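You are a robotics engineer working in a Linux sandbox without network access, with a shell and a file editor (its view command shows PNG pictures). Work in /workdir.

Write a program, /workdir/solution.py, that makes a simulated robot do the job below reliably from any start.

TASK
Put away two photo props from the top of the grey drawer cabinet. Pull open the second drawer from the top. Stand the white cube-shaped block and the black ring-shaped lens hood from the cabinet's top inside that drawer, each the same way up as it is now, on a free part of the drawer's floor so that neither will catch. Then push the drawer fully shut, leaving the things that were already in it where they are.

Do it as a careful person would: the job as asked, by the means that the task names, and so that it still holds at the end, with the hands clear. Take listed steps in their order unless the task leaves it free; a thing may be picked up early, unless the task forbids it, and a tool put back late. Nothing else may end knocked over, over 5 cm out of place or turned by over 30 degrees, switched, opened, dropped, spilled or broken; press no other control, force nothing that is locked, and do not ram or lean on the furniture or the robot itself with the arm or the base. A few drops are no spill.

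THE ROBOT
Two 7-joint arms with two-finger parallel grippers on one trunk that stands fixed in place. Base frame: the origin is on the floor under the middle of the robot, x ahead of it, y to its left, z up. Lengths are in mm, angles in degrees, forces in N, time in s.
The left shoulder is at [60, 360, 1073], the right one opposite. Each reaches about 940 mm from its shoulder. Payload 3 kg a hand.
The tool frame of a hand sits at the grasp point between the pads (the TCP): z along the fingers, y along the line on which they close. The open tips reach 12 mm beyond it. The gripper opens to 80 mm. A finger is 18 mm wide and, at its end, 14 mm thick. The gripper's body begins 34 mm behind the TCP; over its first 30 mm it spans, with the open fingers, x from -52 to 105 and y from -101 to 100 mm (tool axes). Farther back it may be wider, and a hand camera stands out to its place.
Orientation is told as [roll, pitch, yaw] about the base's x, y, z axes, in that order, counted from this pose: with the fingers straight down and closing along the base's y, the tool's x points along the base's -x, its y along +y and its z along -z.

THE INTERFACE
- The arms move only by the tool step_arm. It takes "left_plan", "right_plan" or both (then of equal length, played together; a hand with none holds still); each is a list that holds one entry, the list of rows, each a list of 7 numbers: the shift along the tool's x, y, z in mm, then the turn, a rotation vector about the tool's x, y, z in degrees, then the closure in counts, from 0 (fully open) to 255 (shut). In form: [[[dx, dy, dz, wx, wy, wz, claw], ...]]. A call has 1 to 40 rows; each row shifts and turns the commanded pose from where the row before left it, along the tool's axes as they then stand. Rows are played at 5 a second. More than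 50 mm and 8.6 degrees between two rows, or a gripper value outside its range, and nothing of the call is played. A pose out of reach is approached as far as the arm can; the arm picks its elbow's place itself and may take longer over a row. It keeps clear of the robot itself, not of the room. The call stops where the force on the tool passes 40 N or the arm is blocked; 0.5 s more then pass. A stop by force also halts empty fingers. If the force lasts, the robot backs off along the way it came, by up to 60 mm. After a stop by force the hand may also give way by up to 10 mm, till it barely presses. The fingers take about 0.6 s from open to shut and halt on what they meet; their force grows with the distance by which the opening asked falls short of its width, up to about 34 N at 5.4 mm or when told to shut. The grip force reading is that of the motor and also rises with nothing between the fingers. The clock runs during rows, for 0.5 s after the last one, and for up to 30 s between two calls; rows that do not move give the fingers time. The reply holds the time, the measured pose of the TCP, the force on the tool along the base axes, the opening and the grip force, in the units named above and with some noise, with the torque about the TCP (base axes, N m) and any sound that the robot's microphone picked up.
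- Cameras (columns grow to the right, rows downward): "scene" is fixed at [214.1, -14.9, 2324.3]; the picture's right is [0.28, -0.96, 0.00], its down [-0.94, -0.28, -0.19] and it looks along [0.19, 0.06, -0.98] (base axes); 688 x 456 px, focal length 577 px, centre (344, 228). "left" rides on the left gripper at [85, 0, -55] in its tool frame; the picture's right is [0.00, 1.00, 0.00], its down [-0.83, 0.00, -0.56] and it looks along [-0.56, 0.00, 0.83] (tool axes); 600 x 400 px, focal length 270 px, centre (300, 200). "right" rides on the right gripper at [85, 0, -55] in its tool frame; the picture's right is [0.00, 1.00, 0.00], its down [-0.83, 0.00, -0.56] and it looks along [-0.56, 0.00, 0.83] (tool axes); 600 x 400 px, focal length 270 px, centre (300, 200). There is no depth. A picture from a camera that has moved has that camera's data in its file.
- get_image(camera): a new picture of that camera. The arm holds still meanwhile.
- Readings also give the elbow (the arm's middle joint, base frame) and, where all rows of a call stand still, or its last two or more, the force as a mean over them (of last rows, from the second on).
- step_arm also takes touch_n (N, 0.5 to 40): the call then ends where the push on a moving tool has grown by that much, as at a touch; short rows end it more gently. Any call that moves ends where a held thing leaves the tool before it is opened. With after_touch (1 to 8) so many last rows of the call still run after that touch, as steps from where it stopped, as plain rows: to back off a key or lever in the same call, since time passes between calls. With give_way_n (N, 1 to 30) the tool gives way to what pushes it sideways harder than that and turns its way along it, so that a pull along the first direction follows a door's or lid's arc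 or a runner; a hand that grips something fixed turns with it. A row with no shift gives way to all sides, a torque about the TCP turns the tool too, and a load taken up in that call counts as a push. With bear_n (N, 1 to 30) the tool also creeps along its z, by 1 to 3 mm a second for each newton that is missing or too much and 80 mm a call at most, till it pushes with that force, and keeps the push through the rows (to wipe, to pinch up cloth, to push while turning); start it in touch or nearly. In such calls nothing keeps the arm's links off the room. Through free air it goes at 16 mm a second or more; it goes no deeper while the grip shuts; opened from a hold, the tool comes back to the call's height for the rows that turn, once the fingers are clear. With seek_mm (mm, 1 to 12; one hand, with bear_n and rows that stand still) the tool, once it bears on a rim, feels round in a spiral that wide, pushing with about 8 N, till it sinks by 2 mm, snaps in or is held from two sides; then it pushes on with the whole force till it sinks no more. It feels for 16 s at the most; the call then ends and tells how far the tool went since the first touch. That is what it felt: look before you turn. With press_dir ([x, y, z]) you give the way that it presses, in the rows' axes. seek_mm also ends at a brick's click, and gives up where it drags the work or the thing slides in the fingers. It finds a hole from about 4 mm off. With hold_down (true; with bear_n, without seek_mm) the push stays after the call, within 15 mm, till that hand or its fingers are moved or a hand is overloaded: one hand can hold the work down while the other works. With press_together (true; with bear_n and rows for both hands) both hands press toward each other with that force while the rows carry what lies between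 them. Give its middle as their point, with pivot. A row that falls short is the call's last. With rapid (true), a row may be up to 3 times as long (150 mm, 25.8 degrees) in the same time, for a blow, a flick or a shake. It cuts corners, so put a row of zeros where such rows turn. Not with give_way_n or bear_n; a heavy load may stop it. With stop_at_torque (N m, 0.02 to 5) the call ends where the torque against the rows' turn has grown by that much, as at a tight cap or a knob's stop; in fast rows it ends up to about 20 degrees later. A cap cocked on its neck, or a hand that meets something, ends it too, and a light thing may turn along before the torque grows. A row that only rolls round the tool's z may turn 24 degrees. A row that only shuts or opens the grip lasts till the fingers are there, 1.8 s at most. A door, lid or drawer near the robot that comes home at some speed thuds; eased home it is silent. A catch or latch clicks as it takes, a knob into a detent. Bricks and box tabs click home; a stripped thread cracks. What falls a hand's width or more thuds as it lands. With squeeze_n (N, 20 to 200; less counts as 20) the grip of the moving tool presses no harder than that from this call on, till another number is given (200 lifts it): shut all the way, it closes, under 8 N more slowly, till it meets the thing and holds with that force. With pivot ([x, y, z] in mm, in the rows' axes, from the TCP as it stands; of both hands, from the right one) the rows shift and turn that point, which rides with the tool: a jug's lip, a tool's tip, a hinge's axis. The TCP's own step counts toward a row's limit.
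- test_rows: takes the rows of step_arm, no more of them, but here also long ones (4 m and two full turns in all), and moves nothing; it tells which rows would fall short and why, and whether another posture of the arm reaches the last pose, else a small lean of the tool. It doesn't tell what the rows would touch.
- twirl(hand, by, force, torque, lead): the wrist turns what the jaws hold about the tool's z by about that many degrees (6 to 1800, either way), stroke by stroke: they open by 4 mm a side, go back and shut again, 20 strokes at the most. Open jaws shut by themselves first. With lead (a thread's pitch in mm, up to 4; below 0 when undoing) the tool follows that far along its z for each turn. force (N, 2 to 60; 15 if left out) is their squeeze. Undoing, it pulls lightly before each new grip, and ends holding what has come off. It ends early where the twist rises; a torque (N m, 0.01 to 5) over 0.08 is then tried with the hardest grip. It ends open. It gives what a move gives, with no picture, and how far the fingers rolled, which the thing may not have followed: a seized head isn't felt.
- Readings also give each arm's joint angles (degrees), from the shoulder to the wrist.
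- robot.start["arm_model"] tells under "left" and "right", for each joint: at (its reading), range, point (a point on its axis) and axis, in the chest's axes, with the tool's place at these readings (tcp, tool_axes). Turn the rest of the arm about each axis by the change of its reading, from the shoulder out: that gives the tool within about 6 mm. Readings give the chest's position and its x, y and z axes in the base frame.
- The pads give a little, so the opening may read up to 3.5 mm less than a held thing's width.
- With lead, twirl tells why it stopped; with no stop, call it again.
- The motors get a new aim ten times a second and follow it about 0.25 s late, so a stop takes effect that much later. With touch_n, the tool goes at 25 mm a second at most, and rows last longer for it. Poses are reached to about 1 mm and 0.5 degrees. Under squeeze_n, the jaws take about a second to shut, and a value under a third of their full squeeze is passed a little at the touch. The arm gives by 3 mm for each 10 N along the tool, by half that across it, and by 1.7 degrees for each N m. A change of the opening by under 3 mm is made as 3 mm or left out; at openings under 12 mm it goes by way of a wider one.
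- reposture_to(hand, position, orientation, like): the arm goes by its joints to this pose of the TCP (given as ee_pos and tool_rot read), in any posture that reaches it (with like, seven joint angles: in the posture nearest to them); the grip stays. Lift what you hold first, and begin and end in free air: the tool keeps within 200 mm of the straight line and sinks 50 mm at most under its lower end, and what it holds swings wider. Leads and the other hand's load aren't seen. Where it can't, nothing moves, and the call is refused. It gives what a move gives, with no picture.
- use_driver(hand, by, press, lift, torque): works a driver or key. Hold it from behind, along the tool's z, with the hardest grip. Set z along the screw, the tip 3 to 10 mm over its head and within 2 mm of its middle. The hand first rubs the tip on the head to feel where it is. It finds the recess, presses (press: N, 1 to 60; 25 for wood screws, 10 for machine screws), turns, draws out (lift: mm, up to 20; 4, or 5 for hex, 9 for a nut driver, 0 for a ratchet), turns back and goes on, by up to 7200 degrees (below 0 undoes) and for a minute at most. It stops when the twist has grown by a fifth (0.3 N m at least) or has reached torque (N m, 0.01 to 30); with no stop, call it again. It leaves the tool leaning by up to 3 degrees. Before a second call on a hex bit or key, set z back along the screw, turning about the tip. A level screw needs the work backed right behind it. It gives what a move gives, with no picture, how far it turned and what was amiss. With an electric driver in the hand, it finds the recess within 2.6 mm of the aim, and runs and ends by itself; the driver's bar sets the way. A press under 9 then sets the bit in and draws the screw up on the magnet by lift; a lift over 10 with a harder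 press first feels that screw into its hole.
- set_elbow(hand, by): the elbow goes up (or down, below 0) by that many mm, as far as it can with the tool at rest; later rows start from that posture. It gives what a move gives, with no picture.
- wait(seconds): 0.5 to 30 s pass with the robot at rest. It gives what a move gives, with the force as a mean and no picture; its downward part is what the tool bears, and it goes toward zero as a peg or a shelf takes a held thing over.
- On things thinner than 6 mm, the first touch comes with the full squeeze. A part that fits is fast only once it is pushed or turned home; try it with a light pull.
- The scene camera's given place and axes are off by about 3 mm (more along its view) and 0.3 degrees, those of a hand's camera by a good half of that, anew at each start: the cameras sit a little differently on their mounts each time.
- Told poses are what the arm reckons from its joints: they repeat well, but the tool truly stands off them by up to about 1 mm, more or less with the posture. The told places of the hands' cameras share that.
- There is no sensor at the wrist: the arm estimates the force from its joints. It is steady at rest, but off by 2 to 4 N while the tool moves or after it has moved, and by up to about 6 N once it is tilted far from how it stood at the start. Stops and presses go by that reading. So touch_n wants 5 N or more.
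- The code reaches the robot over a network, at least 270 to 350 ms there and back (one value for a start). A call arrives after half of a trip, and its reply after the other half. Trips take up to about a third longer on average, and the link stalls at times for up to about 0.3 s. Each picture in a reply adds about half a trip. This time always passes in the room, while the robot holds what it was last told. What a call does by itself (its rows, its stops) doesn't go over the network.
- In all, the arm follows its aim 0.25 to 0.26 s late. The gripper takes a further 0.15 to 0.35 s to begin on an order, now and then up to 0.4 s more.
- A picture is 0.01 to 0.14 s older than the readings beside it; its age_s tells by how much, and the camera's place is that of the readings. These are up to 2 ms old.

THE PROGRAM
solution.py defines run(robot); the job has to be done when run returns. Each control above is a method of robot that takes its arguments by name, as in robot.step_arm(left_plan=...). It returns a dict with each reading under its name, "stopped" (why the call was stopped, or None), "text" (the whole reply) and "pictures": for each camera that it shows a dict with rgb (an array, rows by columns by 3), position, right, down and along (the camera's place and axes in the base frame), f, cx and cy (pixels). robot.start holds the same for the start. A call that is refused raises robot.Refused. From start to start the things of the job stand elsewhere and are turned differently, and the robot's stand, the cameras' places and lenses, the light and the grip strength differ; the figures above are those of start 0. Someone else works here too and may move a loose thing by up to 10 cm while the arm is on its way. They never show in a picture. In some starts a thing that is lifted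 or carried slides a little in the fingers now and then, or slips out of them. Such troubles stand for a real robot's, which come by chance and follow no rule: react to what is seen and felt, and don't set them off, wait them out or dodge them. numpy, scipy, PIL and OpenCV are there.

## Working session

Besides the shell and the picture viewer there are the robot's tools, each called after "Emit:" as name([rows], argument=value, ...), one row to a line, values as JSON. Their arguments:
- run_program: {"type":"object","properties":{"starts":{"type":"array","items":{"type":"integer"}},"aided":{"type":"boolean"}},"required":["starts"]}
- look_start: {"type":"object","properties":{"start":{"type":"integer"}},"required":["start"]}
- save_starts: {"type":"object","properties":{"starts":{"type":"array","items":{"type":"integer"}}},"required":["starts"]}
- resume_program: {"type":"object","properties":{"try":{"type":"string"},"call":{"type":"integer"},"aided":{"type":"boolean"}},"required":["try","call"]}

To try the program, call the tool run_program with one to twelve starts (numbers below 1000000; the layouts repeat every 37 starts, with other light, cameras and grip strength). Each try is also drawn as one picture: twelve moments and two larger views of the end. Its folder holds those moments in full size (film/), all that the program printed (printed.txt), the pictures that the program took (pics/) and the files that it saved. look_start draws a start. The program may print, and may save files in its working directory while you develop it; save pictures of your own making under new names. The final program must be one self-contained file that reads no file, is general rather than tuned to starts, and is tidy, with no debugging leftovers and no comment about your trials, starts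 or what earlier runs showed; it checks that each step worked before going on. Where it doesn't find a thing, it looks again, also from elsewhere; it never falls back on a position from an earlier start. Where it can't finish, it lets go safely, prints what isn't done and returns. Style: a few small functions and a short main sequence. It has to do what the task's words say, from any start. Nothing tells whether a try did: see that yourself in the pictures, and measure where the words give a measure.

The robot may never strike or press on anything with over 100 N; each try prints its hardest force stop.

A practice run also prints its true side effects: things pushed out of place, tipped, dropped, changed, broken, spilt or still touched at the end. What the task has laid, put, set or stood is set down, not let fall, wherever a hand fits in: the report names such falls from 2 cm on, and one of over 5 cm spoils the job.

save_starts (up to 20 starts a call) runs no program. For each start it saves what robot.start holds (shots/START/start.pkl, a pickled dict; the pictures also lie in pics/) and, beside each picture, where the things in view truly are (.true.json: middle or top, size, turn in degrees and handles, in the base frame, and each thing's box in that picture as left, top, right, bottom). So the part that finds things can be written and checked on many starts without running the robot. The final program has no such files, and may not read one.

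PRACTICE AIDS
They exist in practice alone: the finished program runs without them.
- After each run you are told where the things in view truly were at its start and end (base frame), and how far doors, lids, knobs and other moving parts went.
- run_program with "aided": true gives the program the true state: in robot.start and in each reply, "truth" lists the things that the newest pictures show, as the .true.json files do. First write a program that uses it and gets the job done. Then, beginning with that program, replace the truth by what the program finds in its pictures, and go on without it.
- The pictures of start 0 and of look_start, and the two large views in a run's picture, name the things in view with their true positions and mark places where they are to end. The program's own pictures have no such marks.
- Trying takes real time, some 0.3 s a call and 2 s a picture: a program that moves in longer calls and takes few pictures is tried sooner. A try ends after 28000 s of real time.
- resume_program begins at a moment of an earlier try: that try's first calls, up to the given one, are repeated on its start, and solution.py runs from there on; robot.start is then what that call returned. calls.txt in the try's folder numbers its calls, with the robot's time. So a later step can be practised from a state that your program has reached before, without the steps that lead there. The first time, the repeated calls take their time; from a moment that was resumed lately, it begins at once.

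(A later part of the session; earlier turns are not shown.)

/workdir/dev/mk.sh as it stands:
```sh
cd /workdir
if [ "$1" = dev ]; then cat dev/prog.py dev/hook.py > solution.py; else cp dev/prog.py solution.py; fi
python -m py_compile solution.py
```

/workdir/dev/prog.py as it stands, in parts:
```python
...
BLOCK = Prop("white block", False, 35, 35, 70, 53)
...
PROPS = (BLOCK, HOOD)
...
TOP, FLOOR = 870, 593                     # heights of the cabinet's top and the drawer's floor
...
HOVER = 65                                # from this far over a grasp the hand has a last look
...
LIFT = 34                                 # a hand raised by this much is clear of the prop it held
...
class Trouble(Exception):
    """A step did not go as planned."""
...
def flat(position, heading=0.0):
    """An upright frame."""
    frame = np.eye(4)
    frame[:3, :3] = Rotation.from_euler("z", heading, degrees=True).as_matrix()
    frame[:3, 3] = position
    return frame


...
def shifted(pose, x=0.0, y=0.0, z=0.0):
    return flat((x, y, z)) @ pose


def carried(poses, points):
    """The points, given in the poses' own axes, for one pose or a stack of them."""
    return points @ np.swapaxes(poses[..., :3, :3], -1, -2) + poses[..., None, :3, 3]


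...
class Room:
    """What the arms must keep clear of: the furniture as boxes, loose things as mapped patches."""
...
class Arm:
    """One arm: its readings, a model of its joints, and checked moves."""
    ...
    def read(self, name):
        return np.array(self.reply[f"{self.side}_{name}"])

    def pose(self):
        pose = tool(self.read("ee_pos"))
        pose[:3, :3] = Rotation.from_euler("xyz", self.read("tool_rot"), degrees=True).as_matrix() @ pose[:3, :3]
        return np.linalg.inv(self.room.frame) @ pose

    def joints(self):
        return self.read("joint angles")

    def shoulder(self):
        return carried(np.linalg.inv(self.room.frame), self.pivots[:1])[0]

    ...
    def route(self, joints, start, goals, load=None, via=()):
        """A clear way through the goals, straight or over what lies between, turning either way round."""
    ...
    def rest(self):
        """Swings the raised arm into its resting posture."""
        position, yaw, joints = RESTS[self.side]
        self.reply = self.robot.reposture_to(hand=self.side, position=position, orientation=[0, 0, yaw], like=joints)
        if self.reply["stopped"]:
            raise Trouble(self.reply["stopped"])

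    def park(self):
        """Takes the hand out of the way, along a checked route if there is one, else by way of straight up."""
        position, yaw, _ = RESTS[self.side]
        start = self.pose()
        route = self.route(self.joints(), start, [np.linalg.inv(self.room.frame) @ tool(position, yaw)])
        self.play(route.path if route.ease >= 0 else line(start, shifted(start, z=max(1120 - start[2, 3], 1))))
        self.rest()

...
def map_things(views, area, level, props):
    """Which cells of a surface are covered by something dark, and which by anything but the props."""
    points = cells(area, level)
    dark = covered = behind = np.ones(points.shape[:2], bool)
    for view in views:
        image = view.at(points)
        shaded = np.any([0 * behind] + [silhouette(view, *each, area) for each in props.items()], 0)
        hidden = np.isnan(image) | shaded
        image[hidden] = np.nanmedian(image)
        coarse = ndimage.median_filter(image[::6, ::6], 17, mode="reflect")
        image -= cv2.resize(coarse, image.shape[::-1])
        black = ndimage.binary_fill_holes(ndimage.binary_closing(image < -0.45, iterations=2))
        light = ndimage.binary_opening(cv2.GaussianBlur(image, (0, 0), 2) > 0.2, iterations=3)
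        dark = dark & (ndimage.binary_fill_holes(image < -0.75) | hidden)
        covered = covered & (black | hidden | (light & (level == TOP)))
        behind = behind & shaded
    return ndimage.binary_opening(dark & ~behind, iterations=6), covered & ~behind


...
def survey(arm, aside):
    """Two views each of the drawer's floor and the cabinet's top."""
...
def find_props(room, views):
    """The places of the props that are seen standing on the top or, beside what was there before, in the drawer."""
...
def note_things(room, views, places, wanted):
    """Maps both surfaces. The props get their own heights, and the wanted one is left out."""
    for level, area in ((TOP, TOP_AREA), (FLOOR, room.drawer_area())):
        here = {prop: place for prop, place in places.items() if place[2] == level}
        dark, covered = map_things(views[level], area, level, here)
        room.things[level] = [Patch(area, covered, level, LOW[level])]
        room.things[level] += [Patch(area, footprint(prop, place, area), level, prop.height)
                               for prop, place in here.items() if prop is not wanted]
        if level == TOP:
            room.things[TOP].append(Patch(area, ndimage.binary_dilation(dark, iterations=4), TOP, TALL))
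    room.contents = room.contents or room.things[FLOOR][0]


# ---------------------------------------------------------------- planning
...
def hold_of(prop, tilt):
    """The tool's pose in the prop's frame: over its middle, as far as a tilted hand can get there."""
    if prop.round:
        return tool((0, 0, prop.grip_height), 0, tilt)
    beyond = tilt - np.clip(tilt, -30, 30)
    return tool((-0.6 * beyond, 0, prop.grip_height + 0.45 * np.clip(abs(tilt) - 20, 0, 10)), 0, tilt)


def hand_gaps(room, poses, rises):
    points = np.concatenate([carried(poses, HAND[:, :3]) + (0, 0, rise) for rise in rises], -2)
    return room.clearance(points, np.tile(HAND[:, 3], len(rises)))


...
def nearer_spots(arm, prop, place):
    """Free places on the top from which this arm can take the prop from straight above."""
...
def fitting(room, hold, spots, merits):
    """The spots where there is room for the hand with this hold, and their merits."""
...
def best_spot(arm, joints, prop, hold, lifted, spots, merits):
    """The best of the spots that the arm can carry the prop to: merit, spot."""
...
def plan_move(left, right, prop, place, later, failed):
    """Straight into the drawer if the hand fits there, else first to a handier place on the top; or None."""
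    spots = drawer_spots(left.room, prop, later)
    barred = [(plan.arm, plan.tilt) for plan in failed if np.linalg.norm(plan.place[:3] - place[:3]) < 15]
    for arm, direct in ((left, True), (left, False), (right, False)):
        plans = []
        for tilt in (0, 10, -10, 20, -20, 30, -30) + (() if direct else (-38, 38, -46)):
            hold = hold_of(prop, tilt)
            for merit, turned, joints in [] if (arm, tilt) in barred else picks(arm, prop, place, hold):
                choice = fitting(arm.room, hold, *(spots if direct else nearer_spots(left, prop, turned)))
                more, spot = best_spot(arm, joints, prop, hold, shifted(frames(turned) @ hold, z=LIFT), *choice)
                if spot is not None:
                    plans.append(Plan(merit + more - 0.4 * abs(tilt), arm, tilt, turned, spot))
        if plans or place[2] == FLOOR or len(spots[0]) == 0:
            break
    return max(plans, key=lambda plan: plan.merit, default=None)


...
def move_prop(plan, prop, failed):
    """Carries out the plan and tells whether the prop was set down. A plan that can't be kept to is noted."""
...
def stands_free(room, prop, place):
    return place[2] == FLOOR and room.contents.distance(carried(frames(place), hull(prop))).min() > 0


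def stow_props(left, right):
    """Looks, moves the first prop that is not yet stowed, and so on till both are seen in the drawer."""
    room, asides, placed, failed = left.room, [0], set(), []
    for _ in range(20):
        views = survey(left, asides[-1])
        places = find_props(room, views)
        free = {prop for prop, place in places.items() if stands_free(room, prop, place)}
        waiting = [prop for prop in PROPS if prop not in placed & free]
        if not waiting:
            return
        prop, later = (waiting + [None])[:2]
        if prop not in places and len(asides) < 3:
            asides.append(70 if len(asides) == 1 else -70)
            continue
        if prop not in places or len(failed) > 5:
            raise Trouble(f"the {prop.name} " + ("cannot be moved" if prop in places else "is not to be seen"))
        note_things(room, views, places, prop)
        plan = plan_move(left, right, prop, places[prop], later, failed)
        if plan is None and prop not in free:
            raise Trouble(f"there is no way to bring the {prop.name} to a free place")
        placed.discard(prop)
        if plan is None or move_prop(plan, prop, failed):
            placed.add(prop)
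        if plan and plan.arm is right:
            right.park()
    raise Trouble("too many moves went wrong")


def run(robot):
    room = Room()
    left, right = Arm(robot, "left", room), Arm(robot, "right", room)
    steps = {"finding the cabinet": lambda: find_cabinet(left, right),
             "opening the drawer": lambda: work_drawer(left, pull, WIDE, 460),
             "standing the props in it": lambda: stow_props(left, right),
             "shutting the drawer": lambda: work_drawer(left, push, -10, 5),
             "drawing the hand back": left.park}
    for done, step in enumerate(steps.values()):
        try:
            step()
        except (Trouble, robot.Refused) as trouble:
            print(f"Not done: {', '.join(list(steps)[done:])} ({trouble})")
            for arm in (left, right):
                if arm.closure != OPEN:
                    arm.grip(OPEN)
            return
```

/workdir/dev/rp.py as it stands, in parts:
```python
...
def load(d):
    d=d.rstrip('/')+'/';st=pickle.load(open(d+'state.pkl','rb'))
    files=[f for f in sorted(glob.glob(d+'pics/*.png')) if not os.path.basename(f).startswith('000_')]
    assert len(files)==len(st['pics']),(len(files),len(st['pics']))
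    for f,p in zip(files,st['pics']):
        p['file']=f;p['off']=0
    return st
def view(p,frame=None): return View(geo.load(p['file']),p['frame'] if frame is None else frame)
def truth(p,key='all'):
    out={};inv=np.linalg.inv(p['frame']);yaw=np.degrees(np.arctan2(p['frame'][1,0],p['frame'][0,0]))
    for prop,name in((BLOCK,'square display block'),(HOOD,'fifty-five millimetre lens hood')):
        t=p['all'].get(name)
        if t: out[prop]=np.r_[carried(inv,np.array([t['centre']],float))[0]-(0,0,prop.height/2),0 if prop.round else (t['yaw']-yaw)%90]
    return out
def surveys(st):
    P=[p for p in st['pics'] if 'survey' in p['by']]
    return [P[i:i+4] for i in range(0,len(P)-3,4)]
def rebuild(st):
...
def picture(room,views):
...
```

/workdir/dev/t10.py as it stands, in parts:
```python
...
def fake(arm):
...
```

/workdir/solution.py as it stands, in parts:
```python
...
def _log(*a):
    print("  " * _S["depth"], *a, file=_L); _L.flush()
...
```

Emit:
run_program(starts=[457,87,51,89,127,55,167,57,95,207,61,62], aided=true)

```text
start 457: the program ran to its end; ended at 309 s after 121 calls; force stops 0; side effects: none; picture: runs/020_start457/film.png
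truly, at the start (base frame, mm): second gear cabinet drawer middle [805.0, 310.0, 609.0], slid to 0.0 (shut 0.0, open 445.0); square display block middle [923.0, 54.0, 905.0], turned -119.0 degrees; fifty-five millimetre lens hood middle [751.0, 238.0, 891.0], turned 71.0 degrees; grey card middle [697.0, 371.0, 871.0], turned -51.0 degrees; short spare divider middle [871.0, 169.0, 887.0], turned 52.0 degrees; pen middle [811.0, 600.0, 945.0], turned 46.0 degrees; pencil middle [840.0, 588.0, 959.0], turned 105.0 degrees
truly, at the end (base frame, mm): second gear cabinet drawer middle [805.0, 310.0, 609.0], slid to -0.0 (shut 0.0, open 445.0)
truly, parts that move: second gear cabinet drawer slides from 0 (shut) to 445 (open) mm: 0 at the start, 0 to 398.5 on the way, -0 at the end; top gear cabinet drawer slides from 0 (shut) to 445 (open) mm: 0 at the start, 0 to 0 on the way, 0 at the end; third gear cabinet drawer slides from 0 (shut) to 445 (open) mm: 0 at the start, 0 to 0 on the way, 0 at the end; bottom gear cabinet drawer slides from 0 (shut) to 445 (open) mm: 0 at the start, 0 to 0 on the way, 0 at the end

start 87: the program ran to its end; ended at 78 s after 36 calls; force stops 0; side effects: none; picture: runs/020_start87/film.png
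truly, at the start (base frame, mm): second gear cabinet drawer middle [805.0, 311.0, 609.0], slid to 0.0 (shut 0.0, open 445.0); square display block middle [923.0, 54.0, 905.0], turned -119.0 degrees; fifty-five millimetre lens hood middle [751.0, 238.0, 891.0], turned 71.0 degrees; grey card middle [696.0, 371.0, 871.0], turned -51.0 degrees
truly, at the end (base frame, mm): second gear cabinet drawer middle [524.0, 29.0, 609.0], slid to 398.1 (shut 0.0, open 445.0); square display block middle [923.0, 54.0, 905.0], turned -119.0 degrees; second gear cabinet drawer inside top [569.0, 74.0, 593.0], turned -45.0 degrees; fifty-five millimetre lens hood middle [751.0, 238.0, 891.0], turned 71.0 degrees
truly, parts that move: second gear cabinet drawer slides from 0 (shut) to 445 (open) mm: 0 at the start, 0 to 398.1 on the way, 398.1 at the end; top gear cabinet drawer slides from 0 (shut) to 445 (open) mm: 0 at the start, 0 to 0 on the way, 0 at the end; third gear cabinet drawer slides from 0 (shut) to 445 (open) mm: 0 at the start, 0 to 0 on the way, 0 at the end; bottom gear cabinet drawer slides from 0 (shut) to 445 (open) mm: 0 at the start, 0 to 0 on the way, 0 at the end
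Not done: standing the props in it, shutting the drawer, drawing the hand back (there is no way to bring the white block to a free place)

start 51: the program ran to its end; ended at 250 s after 101 calls; force stops 0; side effects: none; picture: runs/020_start51/film.png
truly, at the start (base frame, mm): second gear cabinet drawer middle [805.0, 240.0, 609.0], slid to 0.0 (shut 0.0, open 445.0); square display block middle [848.0, -43.0, 905.0], turned -127.0 degrees; fifty-five millimetre lens hood middle [929.0, 359.0, 891.0], turned 28.0 degrees; grey card middle [696.0, 301.0, 871.0], turned -51.0 degrees; short spare divider middle [871.0, 98.0, 887.0], turned 52.0 degrees; pen middle [811.0, 529.0, 945.0], turned 46.0 degrees; pencil middle [840.0, 517.0, 959.0], turned 105.0 degrees; pen middle [803.0, 555.0, 945.0], turned -16.0 degrees
truly, at the end (base frame, mm): second gear cabinet drawer middle [805.0, 240.0, 609.0], slid to -0.0 (shut 0.0, open 445.0)
truly, parts that move: second gear cabinet drawer slides from 0 (shut) to 445 (open) mm: 0 at the start, 0 to 366 on the way, -0 at the end; top gear cabinet drawer slides from 0 (shut) to 445 (open) mm: 0 at the start, 0 to 0 on the way, 0 at the end; third gear cabinet drawer slides from 0 (shut) to 445 (open) mm: 0 at the start, 0 to 0 on the way, 0 at the end; bottom gear cabinet drawer slides from 0 (shut) to 445 (open) mm: 0 at the start, 0 to 0 on the way, 0 at the end

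start 89: the program ran to its end; ended at 241 s after 101 calls; force stops 0; side effects: none; picture: runs/020_start89/film.png
truly, at the start (base frame, mm): second gear cabinet drawer middle [805.0, 240.0, 609.0], slid to 0.0 (shut 0.0, open 445.0); square display block middle [535.0, 247.0, 905.0], turned 24.0 degrees; fifty-five millimetre lens hood middle [809.0, 429.0, 891.0], turned 150.0 degrees; grey card middle [696.0, 301.0, 871.0], turned -51.0 degrees; boxed flash middle [449.0, 704.0, 1177.0], turned -42.0 degrees; short spare divider middle [871.0, 98.0, 887.0], turned 52.0 degrees
truly, at the end (base frame, mm): second gear cabinet drawer middle [805.0, 240.0, 609.0], slid to 0.0 (shut 0.0, open 445.0)
truly, parts that move: second gear cabinet drawer slides from 0 (shut) to 445 (open) mm: 0 at the start, 0 to 368.2 on the way, 0 at the end; top gear cabinet drawer slides from 0 (shut) to 445 (open) mm: 0 at the start, 0 to 0 on the way, 0 at the end; third gear cabinet drawer slides from 0 (shut) to 445 (open) mm: 0 at the start, 0 to 0 on the way, 0 at the end; bottom gear cabinet drawer slides from 0 (shut) to 445 (open) mm: 0 at the start, 0 to 0 on the way, 0 at the end

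start 127: the program ran to its end; ended at 256 s after 98 calls; force stops 0; side effects: none; picture: runs/020_start127/film.png
truly, at the start (base frame, mm): second gear cabinet drawer middle [876.0, 240.0, 609.0], slid to 0.0 (shut 0.0, open 445.0); square display block middle [647.0, 227.0, 905.0], turned -41.0 degrees; fifty-five millimetre lens hood middle [864.0, 218.0, 891.0], turned 52.0 degrees; grey card middle [767.0, 301.0, 871.0], turned -51.0 degrees; pencil middle [911.0, 517.0, 959.0], turned 105.0 degrees; pen middle [874.0, 555.0, 945.0], turned -16.0 degrees; pen pot middle [902.0, 548.0, 919.0], turned -135.0 degrees
truly, at the end (base frame, mm): second gear cabinet drawer middle [876.0, 240.0, 609.0], slid to 0.0 (shut 0.0, open 445.0)
truly, parts that move: second gear cabinet drawer slides from 0 (shut) to 445 (open) mm: 0 at the start, 0 to 397 on the way, 0 at the end; top gear cabinet drawer slides from 0 (shut) to 445 (open) mm: 0 at the start, 0 to 0 on the way, 0 at the end; third gear cabinet drawer slides from 0 (shut) to 445 (open) mm: 0 at the start, 0 to 0 on the way, 0 at the end; bottom gear cabinet drawer slides from 0 (shut) to 445 (open) mm: 0 at the start, 0 to 0 on the way, 0 at the end

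start 55: the program ran to its end; ended at 310 s after 123 calls; force stops 0; side effects: none; picture: runs/020_start55/film.png
truly, at the start (base frame, mm): second gear cabinet drawer middle [841.0, 275.0, 609.0], slid to 0.0 (shut 0.0, open 445.0); square display block middle [853.0, 19.0, 905.0], turned -23.0 degrees; fifty-five millimetre lens hood middle [851.0, 226.0, 891.0], turned -47.0 degrees; grey card middle [732.0, 336.0, 871.0], turned -51.0 degrees; pen middle [846.0, 564.0, 945.0], turned 46.0 degrees; pencil middle [875.0, 553.0, 959.0], turned 105.0 degrees; pen middle [839.0, 590.0, 945.0], turned -16.0 degrees; pencil middle [858.0, 614.0, 959.0], turned -74.0 degrees
truly, at the end (base frame, mm): second gear cabinet drawer middle [841.0, 275.0, 609.0], slid to 0.0 (shut 0.0, open 445.0)
truly, parts that move: second gear cabinet drawer slides from 0 (shut) to 445 (open) mm: 0 at the start, 0 to 398.6 on the way, 0 at the end; top gear cabinet drawer slides from 0 (shut) to 445 (open) mm: 0 at the start, 0 to 0 on the way, 0 at the end; third gear cabinet drawer slides from 0 (shut) to 445 (open) mm: 0 at the start, 0 to 0 on the way, 0 at the end; bottom gear cabinet drawer slides from 0 (shut) to 445 (open) mm: 0 at the start, 0 to 0 on the way, 0 at the end

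start 167: the program ran to its end; ended at 252 s after 98 calls; force stops 0; side effects: none; picture: runs/020_start167/film.png
truly, at the start (base frame, mm): second gear cabinet drawer middle [876.0, 310.0, 609.0], slid to 0.0 (shut 0.0, open 445.0); square display block middle [780.0, 202.0, 905.0], turned -119.0 degrees; fifty-five millimetre lens hood middle [934.0, 330.0, 891.0], turned -78.0 degrees; grey card middle [767.0, 371.0, 871.0], turned -51.0 degrees
truly, at the end (base frame, mm): second gear cabinet drawer middle [876.0, 310.0, 609.0], slid to -0.0 (shut 0.0, open 445.0)
truly, parts that move: second gear cabinet drawer slides from 0 (shut) to 445 (open) mm: 0 at the start, 0 to 398 on the way, -0 at the end; top gear cabinet drawer slides from 0 (shut) to 445 (open) mm: 0 at the start, 0 to 0 on the way, 0 at the end; third gear cabinet drawer slides from 0 (shut) to 445 (open) mm: 0 at the start, 0 to 0 on the way, 0 at the end; bottom gear cabinet drawer slides from 0 (shut) to 445 (open) mm: 0 at the start, 0 to 0 on the way, 0 at the end

start 57: the program ran to its end; ended at 245 s after 98 calls; force stops 0; side effects: none; picture: runs/020_start57/film.png
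truly, at the start (base frame, mm): second gear cabinet drawer middle [770.0, 275.0, 609.0], slid to 0.0 (shut 0.0, open 445.0); square display block middle [668.0, 141.0, 905.0], turned -30.0 degrees; fifty-five millimetre lens hood middle [810.0, 320.0, 891.0], turned -46.0 degrees; grey card middle [661.0, 336.0, 871.0], turned -51.0 degrees
truly, at the end (base frame, mm): second gear cabinet drawer middle [770.0, 275.0, 609.0], slid to 0.0 (shut 0.0, open 445.0)
truly, parts that move: second gear cabinet drawer slides from 0 (shut) to 445 (open) mm: 0 at the start, 0 to 346.9 on the way, 0 at the end; top gear cabinet drawer slides from 0 (shut) to 445 (open) mm: 0 at the start, 0 to 0 on the way, 0 at the end; third gear cabinet drawer slides from 0 (shut) to 445 (open) mm: 0 at the start, 0 to 0 on the way, 0 at the end; bottom gear cabinet drawer slides from 0 (shut) to 445 (open) mm: 0 at the start, 0 to 0 on the way, 0 at the end

start 95: the program ran to its end; ended at 244 s after 98 calls; force stops 0; side effects: none; picture: runs/020_start95/film.png
truly, at the start (base frame, mm): second gear cabinet drawer middle [770.0, 275.0, 609.0], slid to 0.0 (shut 0.0, open 445.0); square display block middle [771.0, 43.0, 905.0], turned 47.0 degrees; fifty-five millimetre lens hood middle [933.0, 401.0, 891.0], turned -123.0 degrees; grey card middle [661.0, 336.0, 871.0], turned -51.0 degrees
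truly, at the end (base frame, mm): second gear cabinet drawer middle [770.0, 275.0, 609.0], slid to 0.0 (shut 0.0, open 445.0)
truly, parts that move: second gear cabinet drawer slides from 0 (shut) to 445 (open) mm: 0 at the start, 0 to 348.9 on the way, 0 at the end; top gear cabinet drawer slides from 0 (shut) to 445 (open) mm: 0 at the start, 0 to 0 on the way, 0 at the end; third gear cabinet drawer slides from 0 (shut) to 445 (open) mm: 0 at the start, 0 to 0 on the way, 0 at the end; bottom gear cabinet drawer slides from 0 (shut) to 445 (open) mm: 0 at the start, 0 to 0 on the way, 0 at the end

start 207: the program ran to its end; ended at 262 s after 98 calls; force stops 0; side effects: none; picture: runs/020_start207/film.png
truly, at the start (base frame, mm): second gear cabinet drawer middle [841.0, 346.0, 609.0], slid to 0.0 (shut 0.0, open 445.0); square display block middle [747.0, 169.0, 905.0], turned -42.0 degrees; fifty-five millimetre lens hood middle [936.0, 431.0, 891.0], turned -69.0 degrees; grey card middle [732.0, 407.0, 871.0], turned -51.0 degrees
truly, at the end (base frame, mm): second gear cabinet drawer middle [841.0, 346.0, 609.0], slid to -0.0 (shut 0.0, open 445.0)
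truly, parts that move: second gear cabinet drawer slides from 0 (shut) to 445 (open) mm: 0 at the start, 0 to 395.7 on the way, -0 at the end; top gear cabinet drawer slides from 0 (shut) to 445 (open) mm: 0 at the start, 0 to 0 on the way, 0 at the end; third gear cabinet drawer slides from 0 (shut) to 445 (open) mm: 0 at the start, 0 to 0 on the way, 0 at the end; bottom gear cabinet drawer slides from 0 (shut) to 445 (open) mm: 0 at the start, 0 to 0 on the way, 0 at the end

start 61: the program ran to its end; ended at 255 s after 98 calls; force stops 0; side effects: none; picture: runs/020_start61/film.png
truly, at the start (base frame, mm): second gear cabinet drawer middle [841.0, 275.0, 609.0], slid to 0.0 (shut 0.0, open 445.0); square display block middle [620.0, 258.0, 905.0], turned -132.0 degrees; fifty-five millimetre lens hood middle [829.0, 251.0, 891.0], turned -92.0 degrees; grey card middle [732.0, 336.0, 871.0], turned -51.0 degrees
truly, at the end (base frame, mm): second gear cabinet drawer middle [841.0, 275.0, 609.0], slid to -0.0 (shut 0.0, open 445.0)
truly, parts that move: second gear cabinet drawer slides from 0 (shut) to 445 (open) mm: 0 at the start, 0 to 397.9 on the way, -0 at the end; top gear cabinet drawer slides from 0 (shut) to 445 (open) mm: 0 at the start, 0 to 0 on the way, 0 at the end; third gear cabinet drawer slides from 0 (shut) to 445 (open) mm: 0 at the start, 0 to 0 on the way, 0 at the end; bottom gear cabinet drawer slides from 0 (shut) to 445 (open) mm: 0 at the start, 0 to 0 on the way, 0 at the end

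start 62: the program ran to its end; ended at 282 s after 119 calls; force stops 0; side effects: none; picture: runs/020_start62/film.png
truly, at the start (base frame, mm): second gear cabinet drawer middle [770.0, 346.0, 609.0], slid to 0.0 (shut 0.0, open 445.0); square display block middle [914.0, 132.0, 905.0], turned -71.0 degrees; fifty-five millimetre lens hood middle [894.0, 497.0, 891.0], turned -87.0 degrees; grey card middle [661.0, 407.0, 871.0], turned -51.0 degrees; pen middle [775.0, 635.0, 945.0], turned 46.0 degrees; pencil middle [804.0, 623.0, 959.0], turned 105.0 degrees; pen middle [768.0, 661.0, 945.0], turned -16.0 degrees; boxed flash middle [413.0, 810.0, 1177.0], turned -42.0 degrees
truly, at the end (base frame, mm): second gear cabinet drawer middle [770.0, 346.0, 609.0], slid to -0.0 (shut 0.0, open 445.0)
truly, parts that move: second gear cabinet drawer slides from 0 (shut) to 445 (open) mm: 0 at the start, 0 to 346.6 on the way, -0 at the end; top gear cabinet drawer slides from 0 (shut) to 445 (open) mm: 0 at the start, 0 to 0 on the way, 0 at the end; third gear cabinet drawer slides from 0 (shut) to 445 (open) mm: 0 at the start, 0 to 0 on the way, 0 at the end; bottom gear cabinet drawer slides from 0 (shut) to 445 (open) mm: 0 at the start, 0 to 0 on the way, 0 at the end
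```

```bash
cd /workdir && cat > dev/t25.py <<'E'
import sys;sys.path.insert(0,'dev')
from rp import *
import t10
d=sys.argv[1];s=int(d.split('start')[1])%37
st=load(d)
room,views,places,waiting,P=next(rebuild(st))
cv2.imwrite('/tmp/map.png',picture(room,views))
S=pickle.load(open(f'shots/{s}/start.pkl','rb'))
class Rb:start=S
L,R=Arm(Rb(),'left',room),Arm(Rb(),'right',room);t10.fake(L);t10.fake(R);R.rest();L.rest()
prop=BLOCK;place=places[prop];print(place)
for arm in (L,R):
  for tilt in (30,-30,38,-38,46,-46,54,-54,62,-62):
    hold=hold_of(prop,tilt)
    for h in place[3]+np.arange(0,360,90):
        g=flat(place[:3],h)@hold
        gap=hand_gaps(room,g[None],(0,30,HOVER))[0];dist=np.linalg.norm(carried(g,np.array([[0,0,-207]]))-arm.shoulder())
        if dist<830:
            r=arm.route(arm.joints(),arm.pose(),[shifted(g,z=HOVER),g])
            out=''
            if r.ease>=0:
                t=np.r_[place[:3],h]
                out=best_spot(arm,r.joints,prop,hold,shifted(g,z=LIFT),*fitting(room,hold,*nearer_spots(L,prop,t)))
            print(arm.side,tilt,round(h),'gap %.1f dist %.0f ease %.1f'%(gap,dist,r.ease),r.joints,out)
E
python dev/t25.py runs/020_start87
```

```text
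[ 133.4 -265.9  870.    16.1]
left 30 286 gap 6.4 dist 817 ease -1.0 [ 23.4  60.8  -8.5  46.2  16.3  44.2 -16.9] 
left -30 106 gap 6.4 dist 817 ease -2.3 [  16.6   68.8    8.1   30.7   -4.8   49.4 -181.5] 
left 38 286 gap 5.1 dist 789 ease -1.5 [ 26.   71.4 -22.   31.5  34.3  42.8 -21.3] 
left -38 106 gap 5.2 dist 789 ease -1.0 [  10.    72.    26.9   32.   -21.5   41.4 -187.2] 
left 46 286 gap 5.2 dist 763 ease 16.1 [ 26.3  68.1 -12.2  49.1  39.7  20.7 -34.5] (np.float64(30.372618067992413), array([255. ,  30. , 870. , 256.1]))
left -46 106 gap 5.2 dist 763 ease -0.1 [ 25.3  37.5 -12.9  88.5 -55.6   1.9 -92. ] 
left 54 286 gap -0.7 dist 740 ease 5.1 [ 20.5  66.    2.7  55.   39.8   7.1 -46. ] (-inf, None)
left -54 106 gap 4.4 dist 740 ease -1.5 [  43.5   38.7  -36.    85.3 -105.2    0.5  -23.8] 
left 62 286 gap -14.6 dist 722 ease -3.2 [ 28.5  30.   -6.  101.2  35.5  -1.2 -21.8] 
left -62 106 gap -1.1 dist 722 ease 11.6 [ 39.3  71.5 -34.5  51.  109.   17.1  98.9] (np.float64(17.523074433526638), array([255. ,  30. , 870. , 106.1]))
right 54 16 gap -0.7 dist 817 ease -1.0 [ 15.5  72.9  19.9  32.3  24.7  38.5 -61.7] 
right -54 196 gap 33.5 dist 817 ease -0.1 [ 11.2  13.1  -4.8 111.7 -96.2   1.9 -23.6] 
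right 62 16 gap -14.6 dist 804 ease -1.0 [ 20.   87.4  15.7   7.3  35.3  43.8 -64. ] 
right -62 196 gap 33.6 dist 804 ease -1.0 [ 20.9  89.5  11.3   3.6  38.5  44.9 117.6] 
```

View /tmp/map.png

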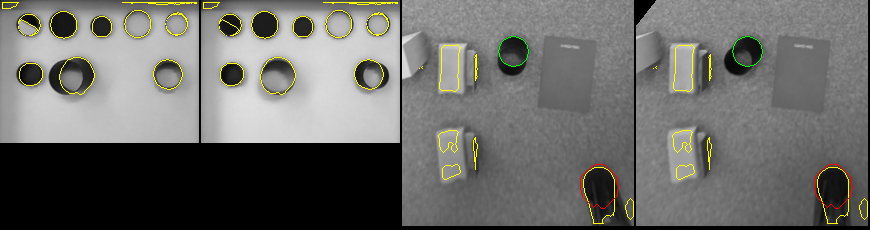

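```bash
cd /workdir && cat > dev/t26.py <<'E'
import sys;sys.path.insert(0,'dev')
from rp import *
ims=[]
for d in sys.argv[1:]:
    st=load(d);P=surveys(st)[0];room=Room();room.frame=P[0]['frame'];room.pulled=P[0]['pulled']
    V=[view(p) for p in P];views={FLOOR:V[:2],TOP:V[2:]}
    T=truth(P[3]);note_things(room,views,T,BLOCK)
    im=picture(room,views)[:,404:404+234];ims.append(im)
while len(ims)%6: ims.append(ims[0]*0)
cv2.imwrite('/tmp/map.png',np.vstack([np.hstack(ims[i:i+6]) for i in range(0,len(ims),6)]))
E
python dev/t26.py runs/019* runs/020*; python - <<'E'
import cv2,glob
f=sorted(glob.glob('/workdir/runs/019_start457/pics/*_left.png'));print([x[-12:] for x in f])
im=cv2.imread('/workdir/runs/019_start457/pics/098_left.png');im2=cv2.imread('/workdir/runs/019_start457/pics/100_left.png')
import numpy as np
cv2.imwrite('/tmp/b.png',cv2.resize(im2[0:260,200:600],None,fx=2.5,fy=2.5,interpolation=cv2.INTER_CUBIC))
E
```

```text
['000_left.png', '005_left.png', '008_left.png', '010_left.png', '013_left.png', '038_left.png', '043_left.png', '045_left.png', '048_left.png', '051_left.png', '056_left.png', '069_left.png', '072_left.png', '074_left.png', '077_left.png', '082_left.png', '096_left.png', '098_left.png', '100_left.png', '103_left.png', '108_left.png', '121_left.png', '123_left.png', '125_left.png', '127_left.png', '133_left.png', '146_left.png', '148_left.png', '150_left.png', '152_left.png', '157_left.png', '177_left.png']
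```

View /tmp/map.png

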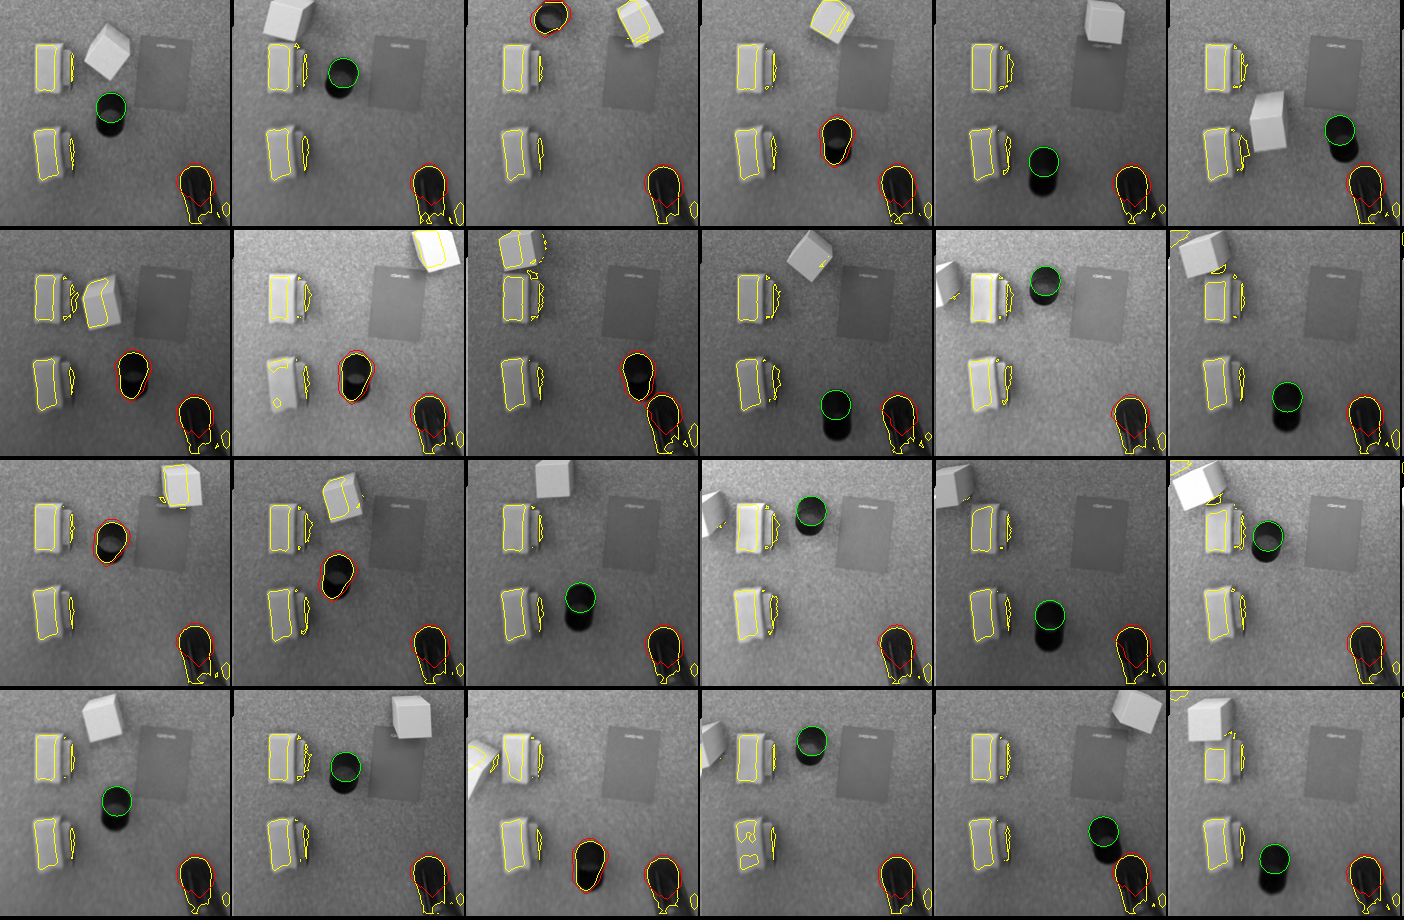

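View /tmp/b.png

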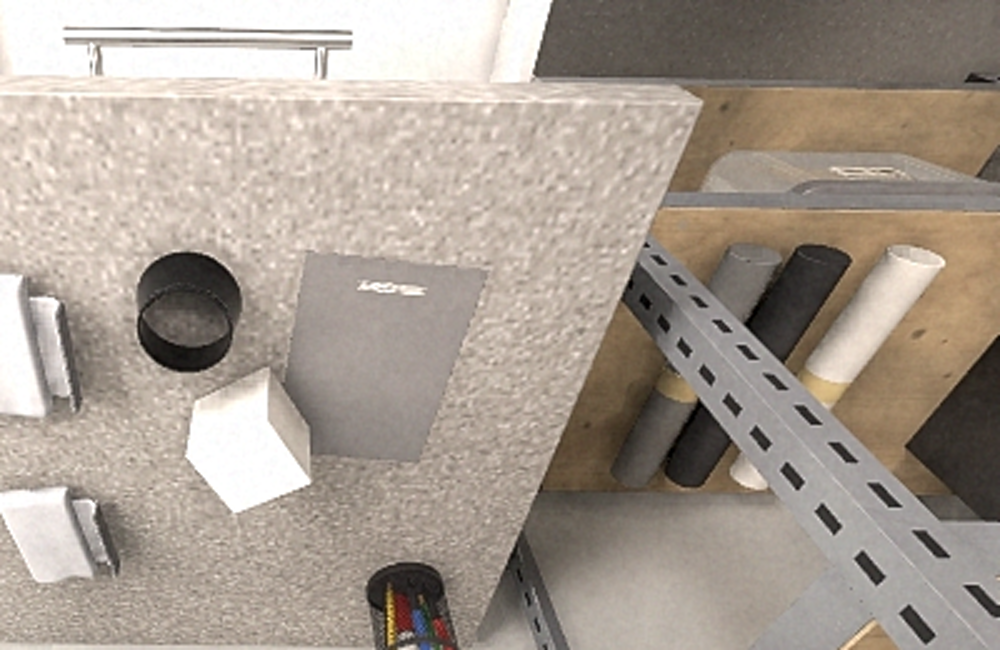

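```bash
cd /workdir && python - <<'E'
p='dev/prog.py'
s=open(p).read()
def rep(a,b):
    global s
    assert s.count(a)==1,(a,s.count(a))
    s=s.replace(a,b)
rep('(-38, 38, -46)):','(38, -38, 46, -46, -54)):')
rep('''    return ndimage.binary_opening(dark & ~behind, iterations=6), covered & ~behind
''','''    blobs, _ = ndimage.label(covered & ~behind, np.ones((3, 3)))
    return ndimage.binary_opening(dark & ~behind, iterations=6), (blobs > 0) & (np.bincount(blobs.ravel())[blobs] > 12)
''')
a=s.index('def stow_props');b=s.index('def run(robot)')
s=s[:a]+'''def stow_props(left, right):
    """Looks, moves the first prop that is not yet stowed, and so on till both are seen in the drawer."""
    room, asides, placed, failed = left.room, [0, 70, -70], set(), []
    for _ in range(20):
        views = survey(left, asides[0])
        places = find_props(room, views)
        free = {prop for prop, place in places.items() if stands_free(room, prop, place)}
        waiting = [prop for prop in PROPS if prop not in placed & free]
        if not waiting:
            return
        prop, later, plan = *(waiting + [None])[:2], None
        if prop in places and len(failed) < 6:
            note_things(room, views, places, prop)
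            plan = plan_move(left, right, prop, places[prop], later, failed)
        if plan:
            placed = placed | {prop} if move_prop(plan, prop, failed) else placed - {prop}
            if plan.arm is right:
                right.park()
        elif prop in free:
            placed.add(prop)
        elif len(asides) > 1:
            asides.pop(0)
        else:
            raise Trouble(f"the {prop.name} " + ("cannot be moved there" if prop in places else "is not to be seen"))
    raise Trouble("too many moves went wrong")


'''+s[b:]
open(p,'w').write(s)
E
awk 'length>120{print FILENAME":"FNR": "length}' dev/prog.py; python dev/t25.py runs/020_start87 | head -8;  OMP_NUM_THREADS=1 python dev/t10.py 12 13 18 25 | tr -s ' '; sh dev/mk.sh dev
```

```text
[ 133.4 -265.9  870.    16.1]
left 30 286 gap 14.4 dist 817 ease -1.0 [ 23.4  60.8  -8.5  46.2  16.3  44.2 -16.9] 
left -30 106 gap 33.1 dist 817 ease -2.3 [  16.6   68.8    8.1   30.7   -4.8   49.4 -181.5] 
left 38 286 gap 5.1 dist 789 ease -1.5 [ 26.   71.4 -22.   31.5  34.3  42.8 -21.3] 
left -38 106 gap 23.4 dist 789 ease -1.0 [  10.    72.    26.9   32.   -21.5   41.4 -187.2] 
left 46 286 gap 6.1 dist 763 ease 16.1 [ 26.3  68.1 -12.2  49.1  39.7  20.7 -34.5] (np.float64(30.372618067992413), array([255. ,  30. , 870. , 256.1]))
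left -46 106 gap 13.4 dist 763 ease -0.1 [ 25.3  37.5 -12.9  88.5 -55.6   1.9 -92. ] 
left 54 286 gap -0.7 dist 740 ease 5.1 [ 20.5  66.    2.7  55.   39.8   7.1 -46. ] (-inf, None)
12 [677.0, 111.0] 400
 white l m 137 tilt 0 [ 58.7 -10.6 320. ] [-73. 82. 593. 20.] gaps 5 38 14 cpu 8.7
ease 27 J3 -33
 lens l m 60 tilt -46 [451.1 46.7 165. ] [305. 105. 870. 195.] gaps 5 111 16 cpu 0.9
ease 11 J3 -39
 lens l m 149 tilt 0 [305. 105. 285.] [-175. 72. 593. 40.] gaps 17 25 13 cpu 4.9
ease 27 J3 -45
13 [641.0, 146.0] 400
 white l m 36 tilt 46 [ 134.4 -264.5 286. ] [255. 30. 870. 256.] gaps 6 34 14 cpu 2.0
ease 18 J3 4
 white l m 152 tilt 0 [255. 30. 256.] [-73. 82. 593. 20.] gaps 37 38 14 cpu 8.2
ease 27 J3 -46
 lens l m 149 tilt 0 [142.8 -12.7 285. ] [-175. 72. 593. 40.] gaps 17 25 13 cpu 5.2
ease 27 J3 -43
18 [677.0, 111.0] 400
 white r m 73 tilt 38 [ 59.4 -189.5 22. ] [130. 105. 870. 22.] gaps 17 91 21 cpu 2.4
ease 15 J3 -1
 white l m 153 tilt 0 [130. 105. 292.] [-73. 82. 593. 20.] gaps 40 38 14 cpu 8.8
ease 30 J3 -45
 lens l m 133 tilt 10 [204.4 -41.7 285. ] [-181. 42. 593. 160.] gaps 16 24 9 cpu 3.6
ease 26 J3 -8
25 [606.0, 182.0] 350
 white l m 70 tilt -46 [ 182.4 -253.1 154. ] [155. 30. 870. 184.] gaps 9 94 43 cpu 1.8
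ease 20 J3 -42
 white l m 96 tilt 20 [155. 30. 364.] [-53. 72. 593. 20.] gaps 31 36 15 cpu 2.3
ease 4 J3 -30
 lens l m 79 tilt 20 [426.4 19.1 330. ] [-143. 42. 593. 0.] gaps 16 13 8 cpu 1.4
ease 6 J3 -36
```

```bash
cd /workdir && python - <<'E'
p='dev/prog.py'
s=open(p).read()
def rep(a,b):
    global s
    assert s.count(a)==1,(a,s.count(a))
    s=s.replace(a,b)
rep('''    room.contents = room.contents or room.things[FLOOR][0]
''','''    room.contents = room.contents or room.things[FLOOR][0]
    room.things[FLOOR].append(room.contents)
''')
open(p,'w').write(s)
E
cat > dev/shift.py <<'E'

# dev only: the first plan for each prop aims beside it, as if it had been moved
_shifted = set()
_move_prop = move_prop
def move_prop(plan, prop, failed):
    if prop not in _shifted:
        _shifted.add(prop)
        rng = np.random.default_rng(int(abs(plan.place[0]) * 10))
        a, d = rng.uniform(0, 6.28), rng.choice([10, 20, 35, 60, 95])
        plan = plan._replace(place=plan.place + (-abs(d * np.cos(a)) * (plan.place[0] > 150), d * np.sin(a), 0, rng.choice([0, 25])))
        _log("SHIFTED", plan.place)
    return _move_prop(plan, prop, failed)
E
sh dev/mk.sh dev; cat dev/shift.py >> solution.py
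```

```text
(no output)
```

Emit:
run_program(starts=[87,124,41,46,53,94], aided=true)

```text
start 87: the program ran to its end; ended at 423 s after 171 calls; force stops 0; side effects: none; picture: runs/021_start87/film.png
truly, at the start (base frame, mm): second gear cabinet drawer middle [805.0, 311.0, 609.0], slid to 0.0 (shut 0.0, open 445.0); square display block middle [923.0, 54.0, 905.0], turned -119.0 degrees; fifty-five millimetre lens hood middle [751.0, 238.0, 891.0], turned 71.0 degrees; grey card middle [696.0, 371.0, 871.0], turned -51.0 degrees
truly, at the end (base frame, mm): second gear cabinet drawer middle [805.0, 311.0, 609.0], slid to 0.0 (shut 0.0, open 445.0)
truly, parts that move: second gear cabinet drawer slides from 0 (shut) to 445 (open) mm: 0 at the start, 0 to 400.2 on the way, 0 at the end; top gear cabinet drawer slides from 0 (shut) to 445 (open) mm: 0 at the start, 0 to 0 on the way, 0 at the end; third gear cabinet drawer slides from 0 (shut) to 445 (open) mm: 0 at the start, 0 to 0 on the way, 0 at the end; bottom gear cabinet drawer slides from 0 (shut) to 445 (open) mm: 0 at the start, 0 to 0 on the way, 0 at the end
white block: it is no longer where it was seen
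white block: it slipped out of the fingers
lens hood: it is no longer where it was seen

start 124: the program ran to its end; ended at 384 s after 151 calls; force stops 0; side effects: none; picture: runs/021_start124/film.png
truly, at the start (base frame, mm): second gear cabinet drawer middle [805.0, 311.0, 609.0], slid to 0.0 (shut 0.0, open 445.0); square display block middle [923.0, 54.0, 905.0], turned -119.0 degrees; fifty-five millimetre lens hood middle [751.0, 238.0, 891.0], turned 71.0 degrees; grey card middle [696.0, 371.0, 871.0], turned -51.0 degrees; short spare divider middle [871.0, 169.0, 887.0], turned 52.0 degrees; pen middle [811.0, 600.0, 945.0], turned 46.0 degrees
truly, at the end (base frame, mm): second gear cabinet drawer middle [805.0, 311.0, 609.0], slid to 0.0 (shut 0.0, open 445.0)
truly, parts that move: second gear cabinet drawer slides from 0 (shut) to 445 (open) mm: 0 at the start, 0 to 399.3 on the way, 0 at the end; top gear cabinet drawer slides from 0 (shut) to 445 (open) mm: 0 at the start, 0 to 0 on the way, 0 at the end; third gear cabinet drawer slides from 0 (shut) to 445 (open) mm: 0 at the start, 0 to 0 on the way, 0 at the end; bottom gear cabinet drawer slides from 0 (shut) to 445 (open) mm: 0 at the start, 0 to 0 on the way, 0 at the end
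white block: it is no longer where it was seen
lens hood: it is no longer where it was seen

start 41: the program ran to its end; ended at 303 s after 114 calls; force stops 0; side effects: none; picture: runs/021_start41/film.png
truly, at the start (base frame, mm): second gear cabinet drawer middle [841.0, 275.0, 609.0], slid to 0.0 (shut 0.0, open 445.0); square display block middle [620.0, 238.0, 905.0], turned 73.0 degrees; fifty-five millimetre lens hood middle [764.0, 91.0, 891.0], turned -82.0 degrees; grey card middle [732.0, 336.0, 871.0], turned -51.0 degrees; pen middle [846.0, 564.0, 945.0], turned 46.0 degrees; pen middle [839.0, 590.0, 945.0], turned -16.0 degrees
truly, at the end (base frame, mm): second gear cabinet drawer middle [841.0, 275.0, 609.0], slid to -0.0 (shut 0.0, open 445.0)
truly, parts that move: second gear cabinet drawer slides from 0 (shut) to 445 (open) mm: 0 at the start, 0 to 398.2 on the way, -0 at the end; top gear cabinet drawer slides from 0 (shut) to 445 (open) mm: 0 at the start, 0 to 0 on the way, 0 at the end; third gear cabinet drawer slides from 0 (shut) to 445 (open) mm: 0 at the start, 0 to 0 on the way, 0 at the end; bottom gear cabinet drawer slides from 0 (shut) to 445 (open) mm: 0 at the start, 0 to 0 on the way, 0 at the end
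white block: it is no longer where it was seen

start 46: the program ran to its end; ended at 267 s after 98 calls; force stops 0; side effects: none; picture: runs/021_start46/film.png
truly, at the start (base frame, mm): second gear cabinet drawer middle [805.0, 310.0, 609.0], slid to 0.0 (shut 0.0, open 445.0); square display block middle [776.0, 247.0, 905.0], turned -122.0 degrees; fifty-five millimetre lens hood middle [861.0, 431.0, 891.0], turned 122.0 degrees; grey card middle [697.0, 371.0, 871.0], turned -51.0 degrees; pen middle [811.0, 600.0, 945.0], turned 46.0 degrees; pen middle [804.0, 625.0, 945.0], turned -16.0 degrees; pencil middle [840.0, 588.0, 959.0], turned 105.0 degrees; pen middle [859.0, 611.0, 945.0], turned 163.0 degrees; marker pen middle [845.0, 629.0, 941.0], turned -28.0 degrees; pen pot middle [832.0, 619.0, 919.0], turned -135.0 degrees
truly, at the end (base frame, mm): second gear cabinet drawer middle [805.0, 310.0, 609.0], slid to 0.0 (shut 0.0, open 445.0)
truly, parts that move: second gear cabinet drawer slides from 0 (shut) to 445 (open) mm: 0 at the start, 0 to 398.8 on the way, 0 at the end; top gear cabinet drawer slides from 0 (shut) to 445 (open) mm: 0 at the start, 0 to 0 on the way, 0 at the end; third gear cabinet drawer slides from 0 (shut) to 445 (open) mm: 0 at the start, 0 to 0 on the way, 0 at the end; bottom gear cabinet drawer slides from 0 (shut) to 445 (open) mm: 0 at the start, 0 to 0 on the way, 0 at the end

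start 53: the program ran to its end; ended at 257 s after 98 calls; force stops 0; side effects: none; picture: runs/021_start53/film.png
truly, at the start (base frame, mm): second gear cabinet drawer middle [876.0, 240.0, 609.0], slid to 0.0 (shut 0.0, open 445.0); square display block middle [647.0, 227.0, 905.0], turned -41.0 degrees; fifty-five millimetre lens hood middle [864.0, 218.0, 891.0], turned 52.0 degrees; grey card middle [767.0, 301.0, 871.0], turned -51.0 degrees
truly, at the end (base frame, mm): second gear cabinet drawer middle [876.0, 240.0, 609.0], slid to -0.0 (shut 0.0, open 445.0)
truly, parts that move: second gear cabinet drawer slides from 0 (shut) to 445 (open) mm: 0 at the start, 0 to 399.1 on the way, -0 at the end; top gear cabinet drawer slides from 0 (shut) to 445 (open) mm: 0 at the start, 0 to 0 on the way, 0 at the end; third gear cabinet drawer slides from 0 (shut) to 445 (open) mm: 0 at the start, 0 to 0 on the way, 0 at the end; bottom gear cabinet drawer slides from 0 (shut) to 445 (open) mm: 0 at the start, 0 to 0 on the way, 0 at the end

start 94: the program ran to its end; ended at 353 s after 150 calls; force stops 0; side effects: none; picture: runs/021_start94/film.png
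truly, at the start (base frame, mm): second gear cabinet drawer middle [770.0, 275.0, 609.0], slid to 0.0 (shut 0.0, open 445.0); square display block middle [668.0, 141.0, 905.0], turned -30.0 degrees; fifty-five millimetre lens hood middle [810.0, 320.0, 891.0], turned -46.0 degrees; grey card middle [661.0, 336.0, 871.0], turned -51.0 degrees
truly, at the end (base frame, mm): second gear cabinet drawer middle [770.0, 275.0, 609.0], slid to -0.0 (shut 0.0, open 445.0)
truly, parts that move: second gear cabinet drawer slides from 0 (shut) to 445 (open) mm: 0 at the start, 0 to 348.8 on the way, -0 at the end; top gear cabinet drawer slides from 0 (shut) to 445 (open) mm: 0 at the start, 0 to 0 on the way, 0 at the end; third gear cabinet drawer slides from 0 (shut) to 445 (open) mm: 0 at the start, 0 to 0 on the way, 0 at the end; bottom gear cabinet drawer slides from 0 (shut) to 445 (open) mm: 0 at the start, 0 to 0 on the way, 0 at the end
white block: it is no longer where it was seen
lens hood: it is no longer where it was seen
lens hood: it slipped out of the fingers
```

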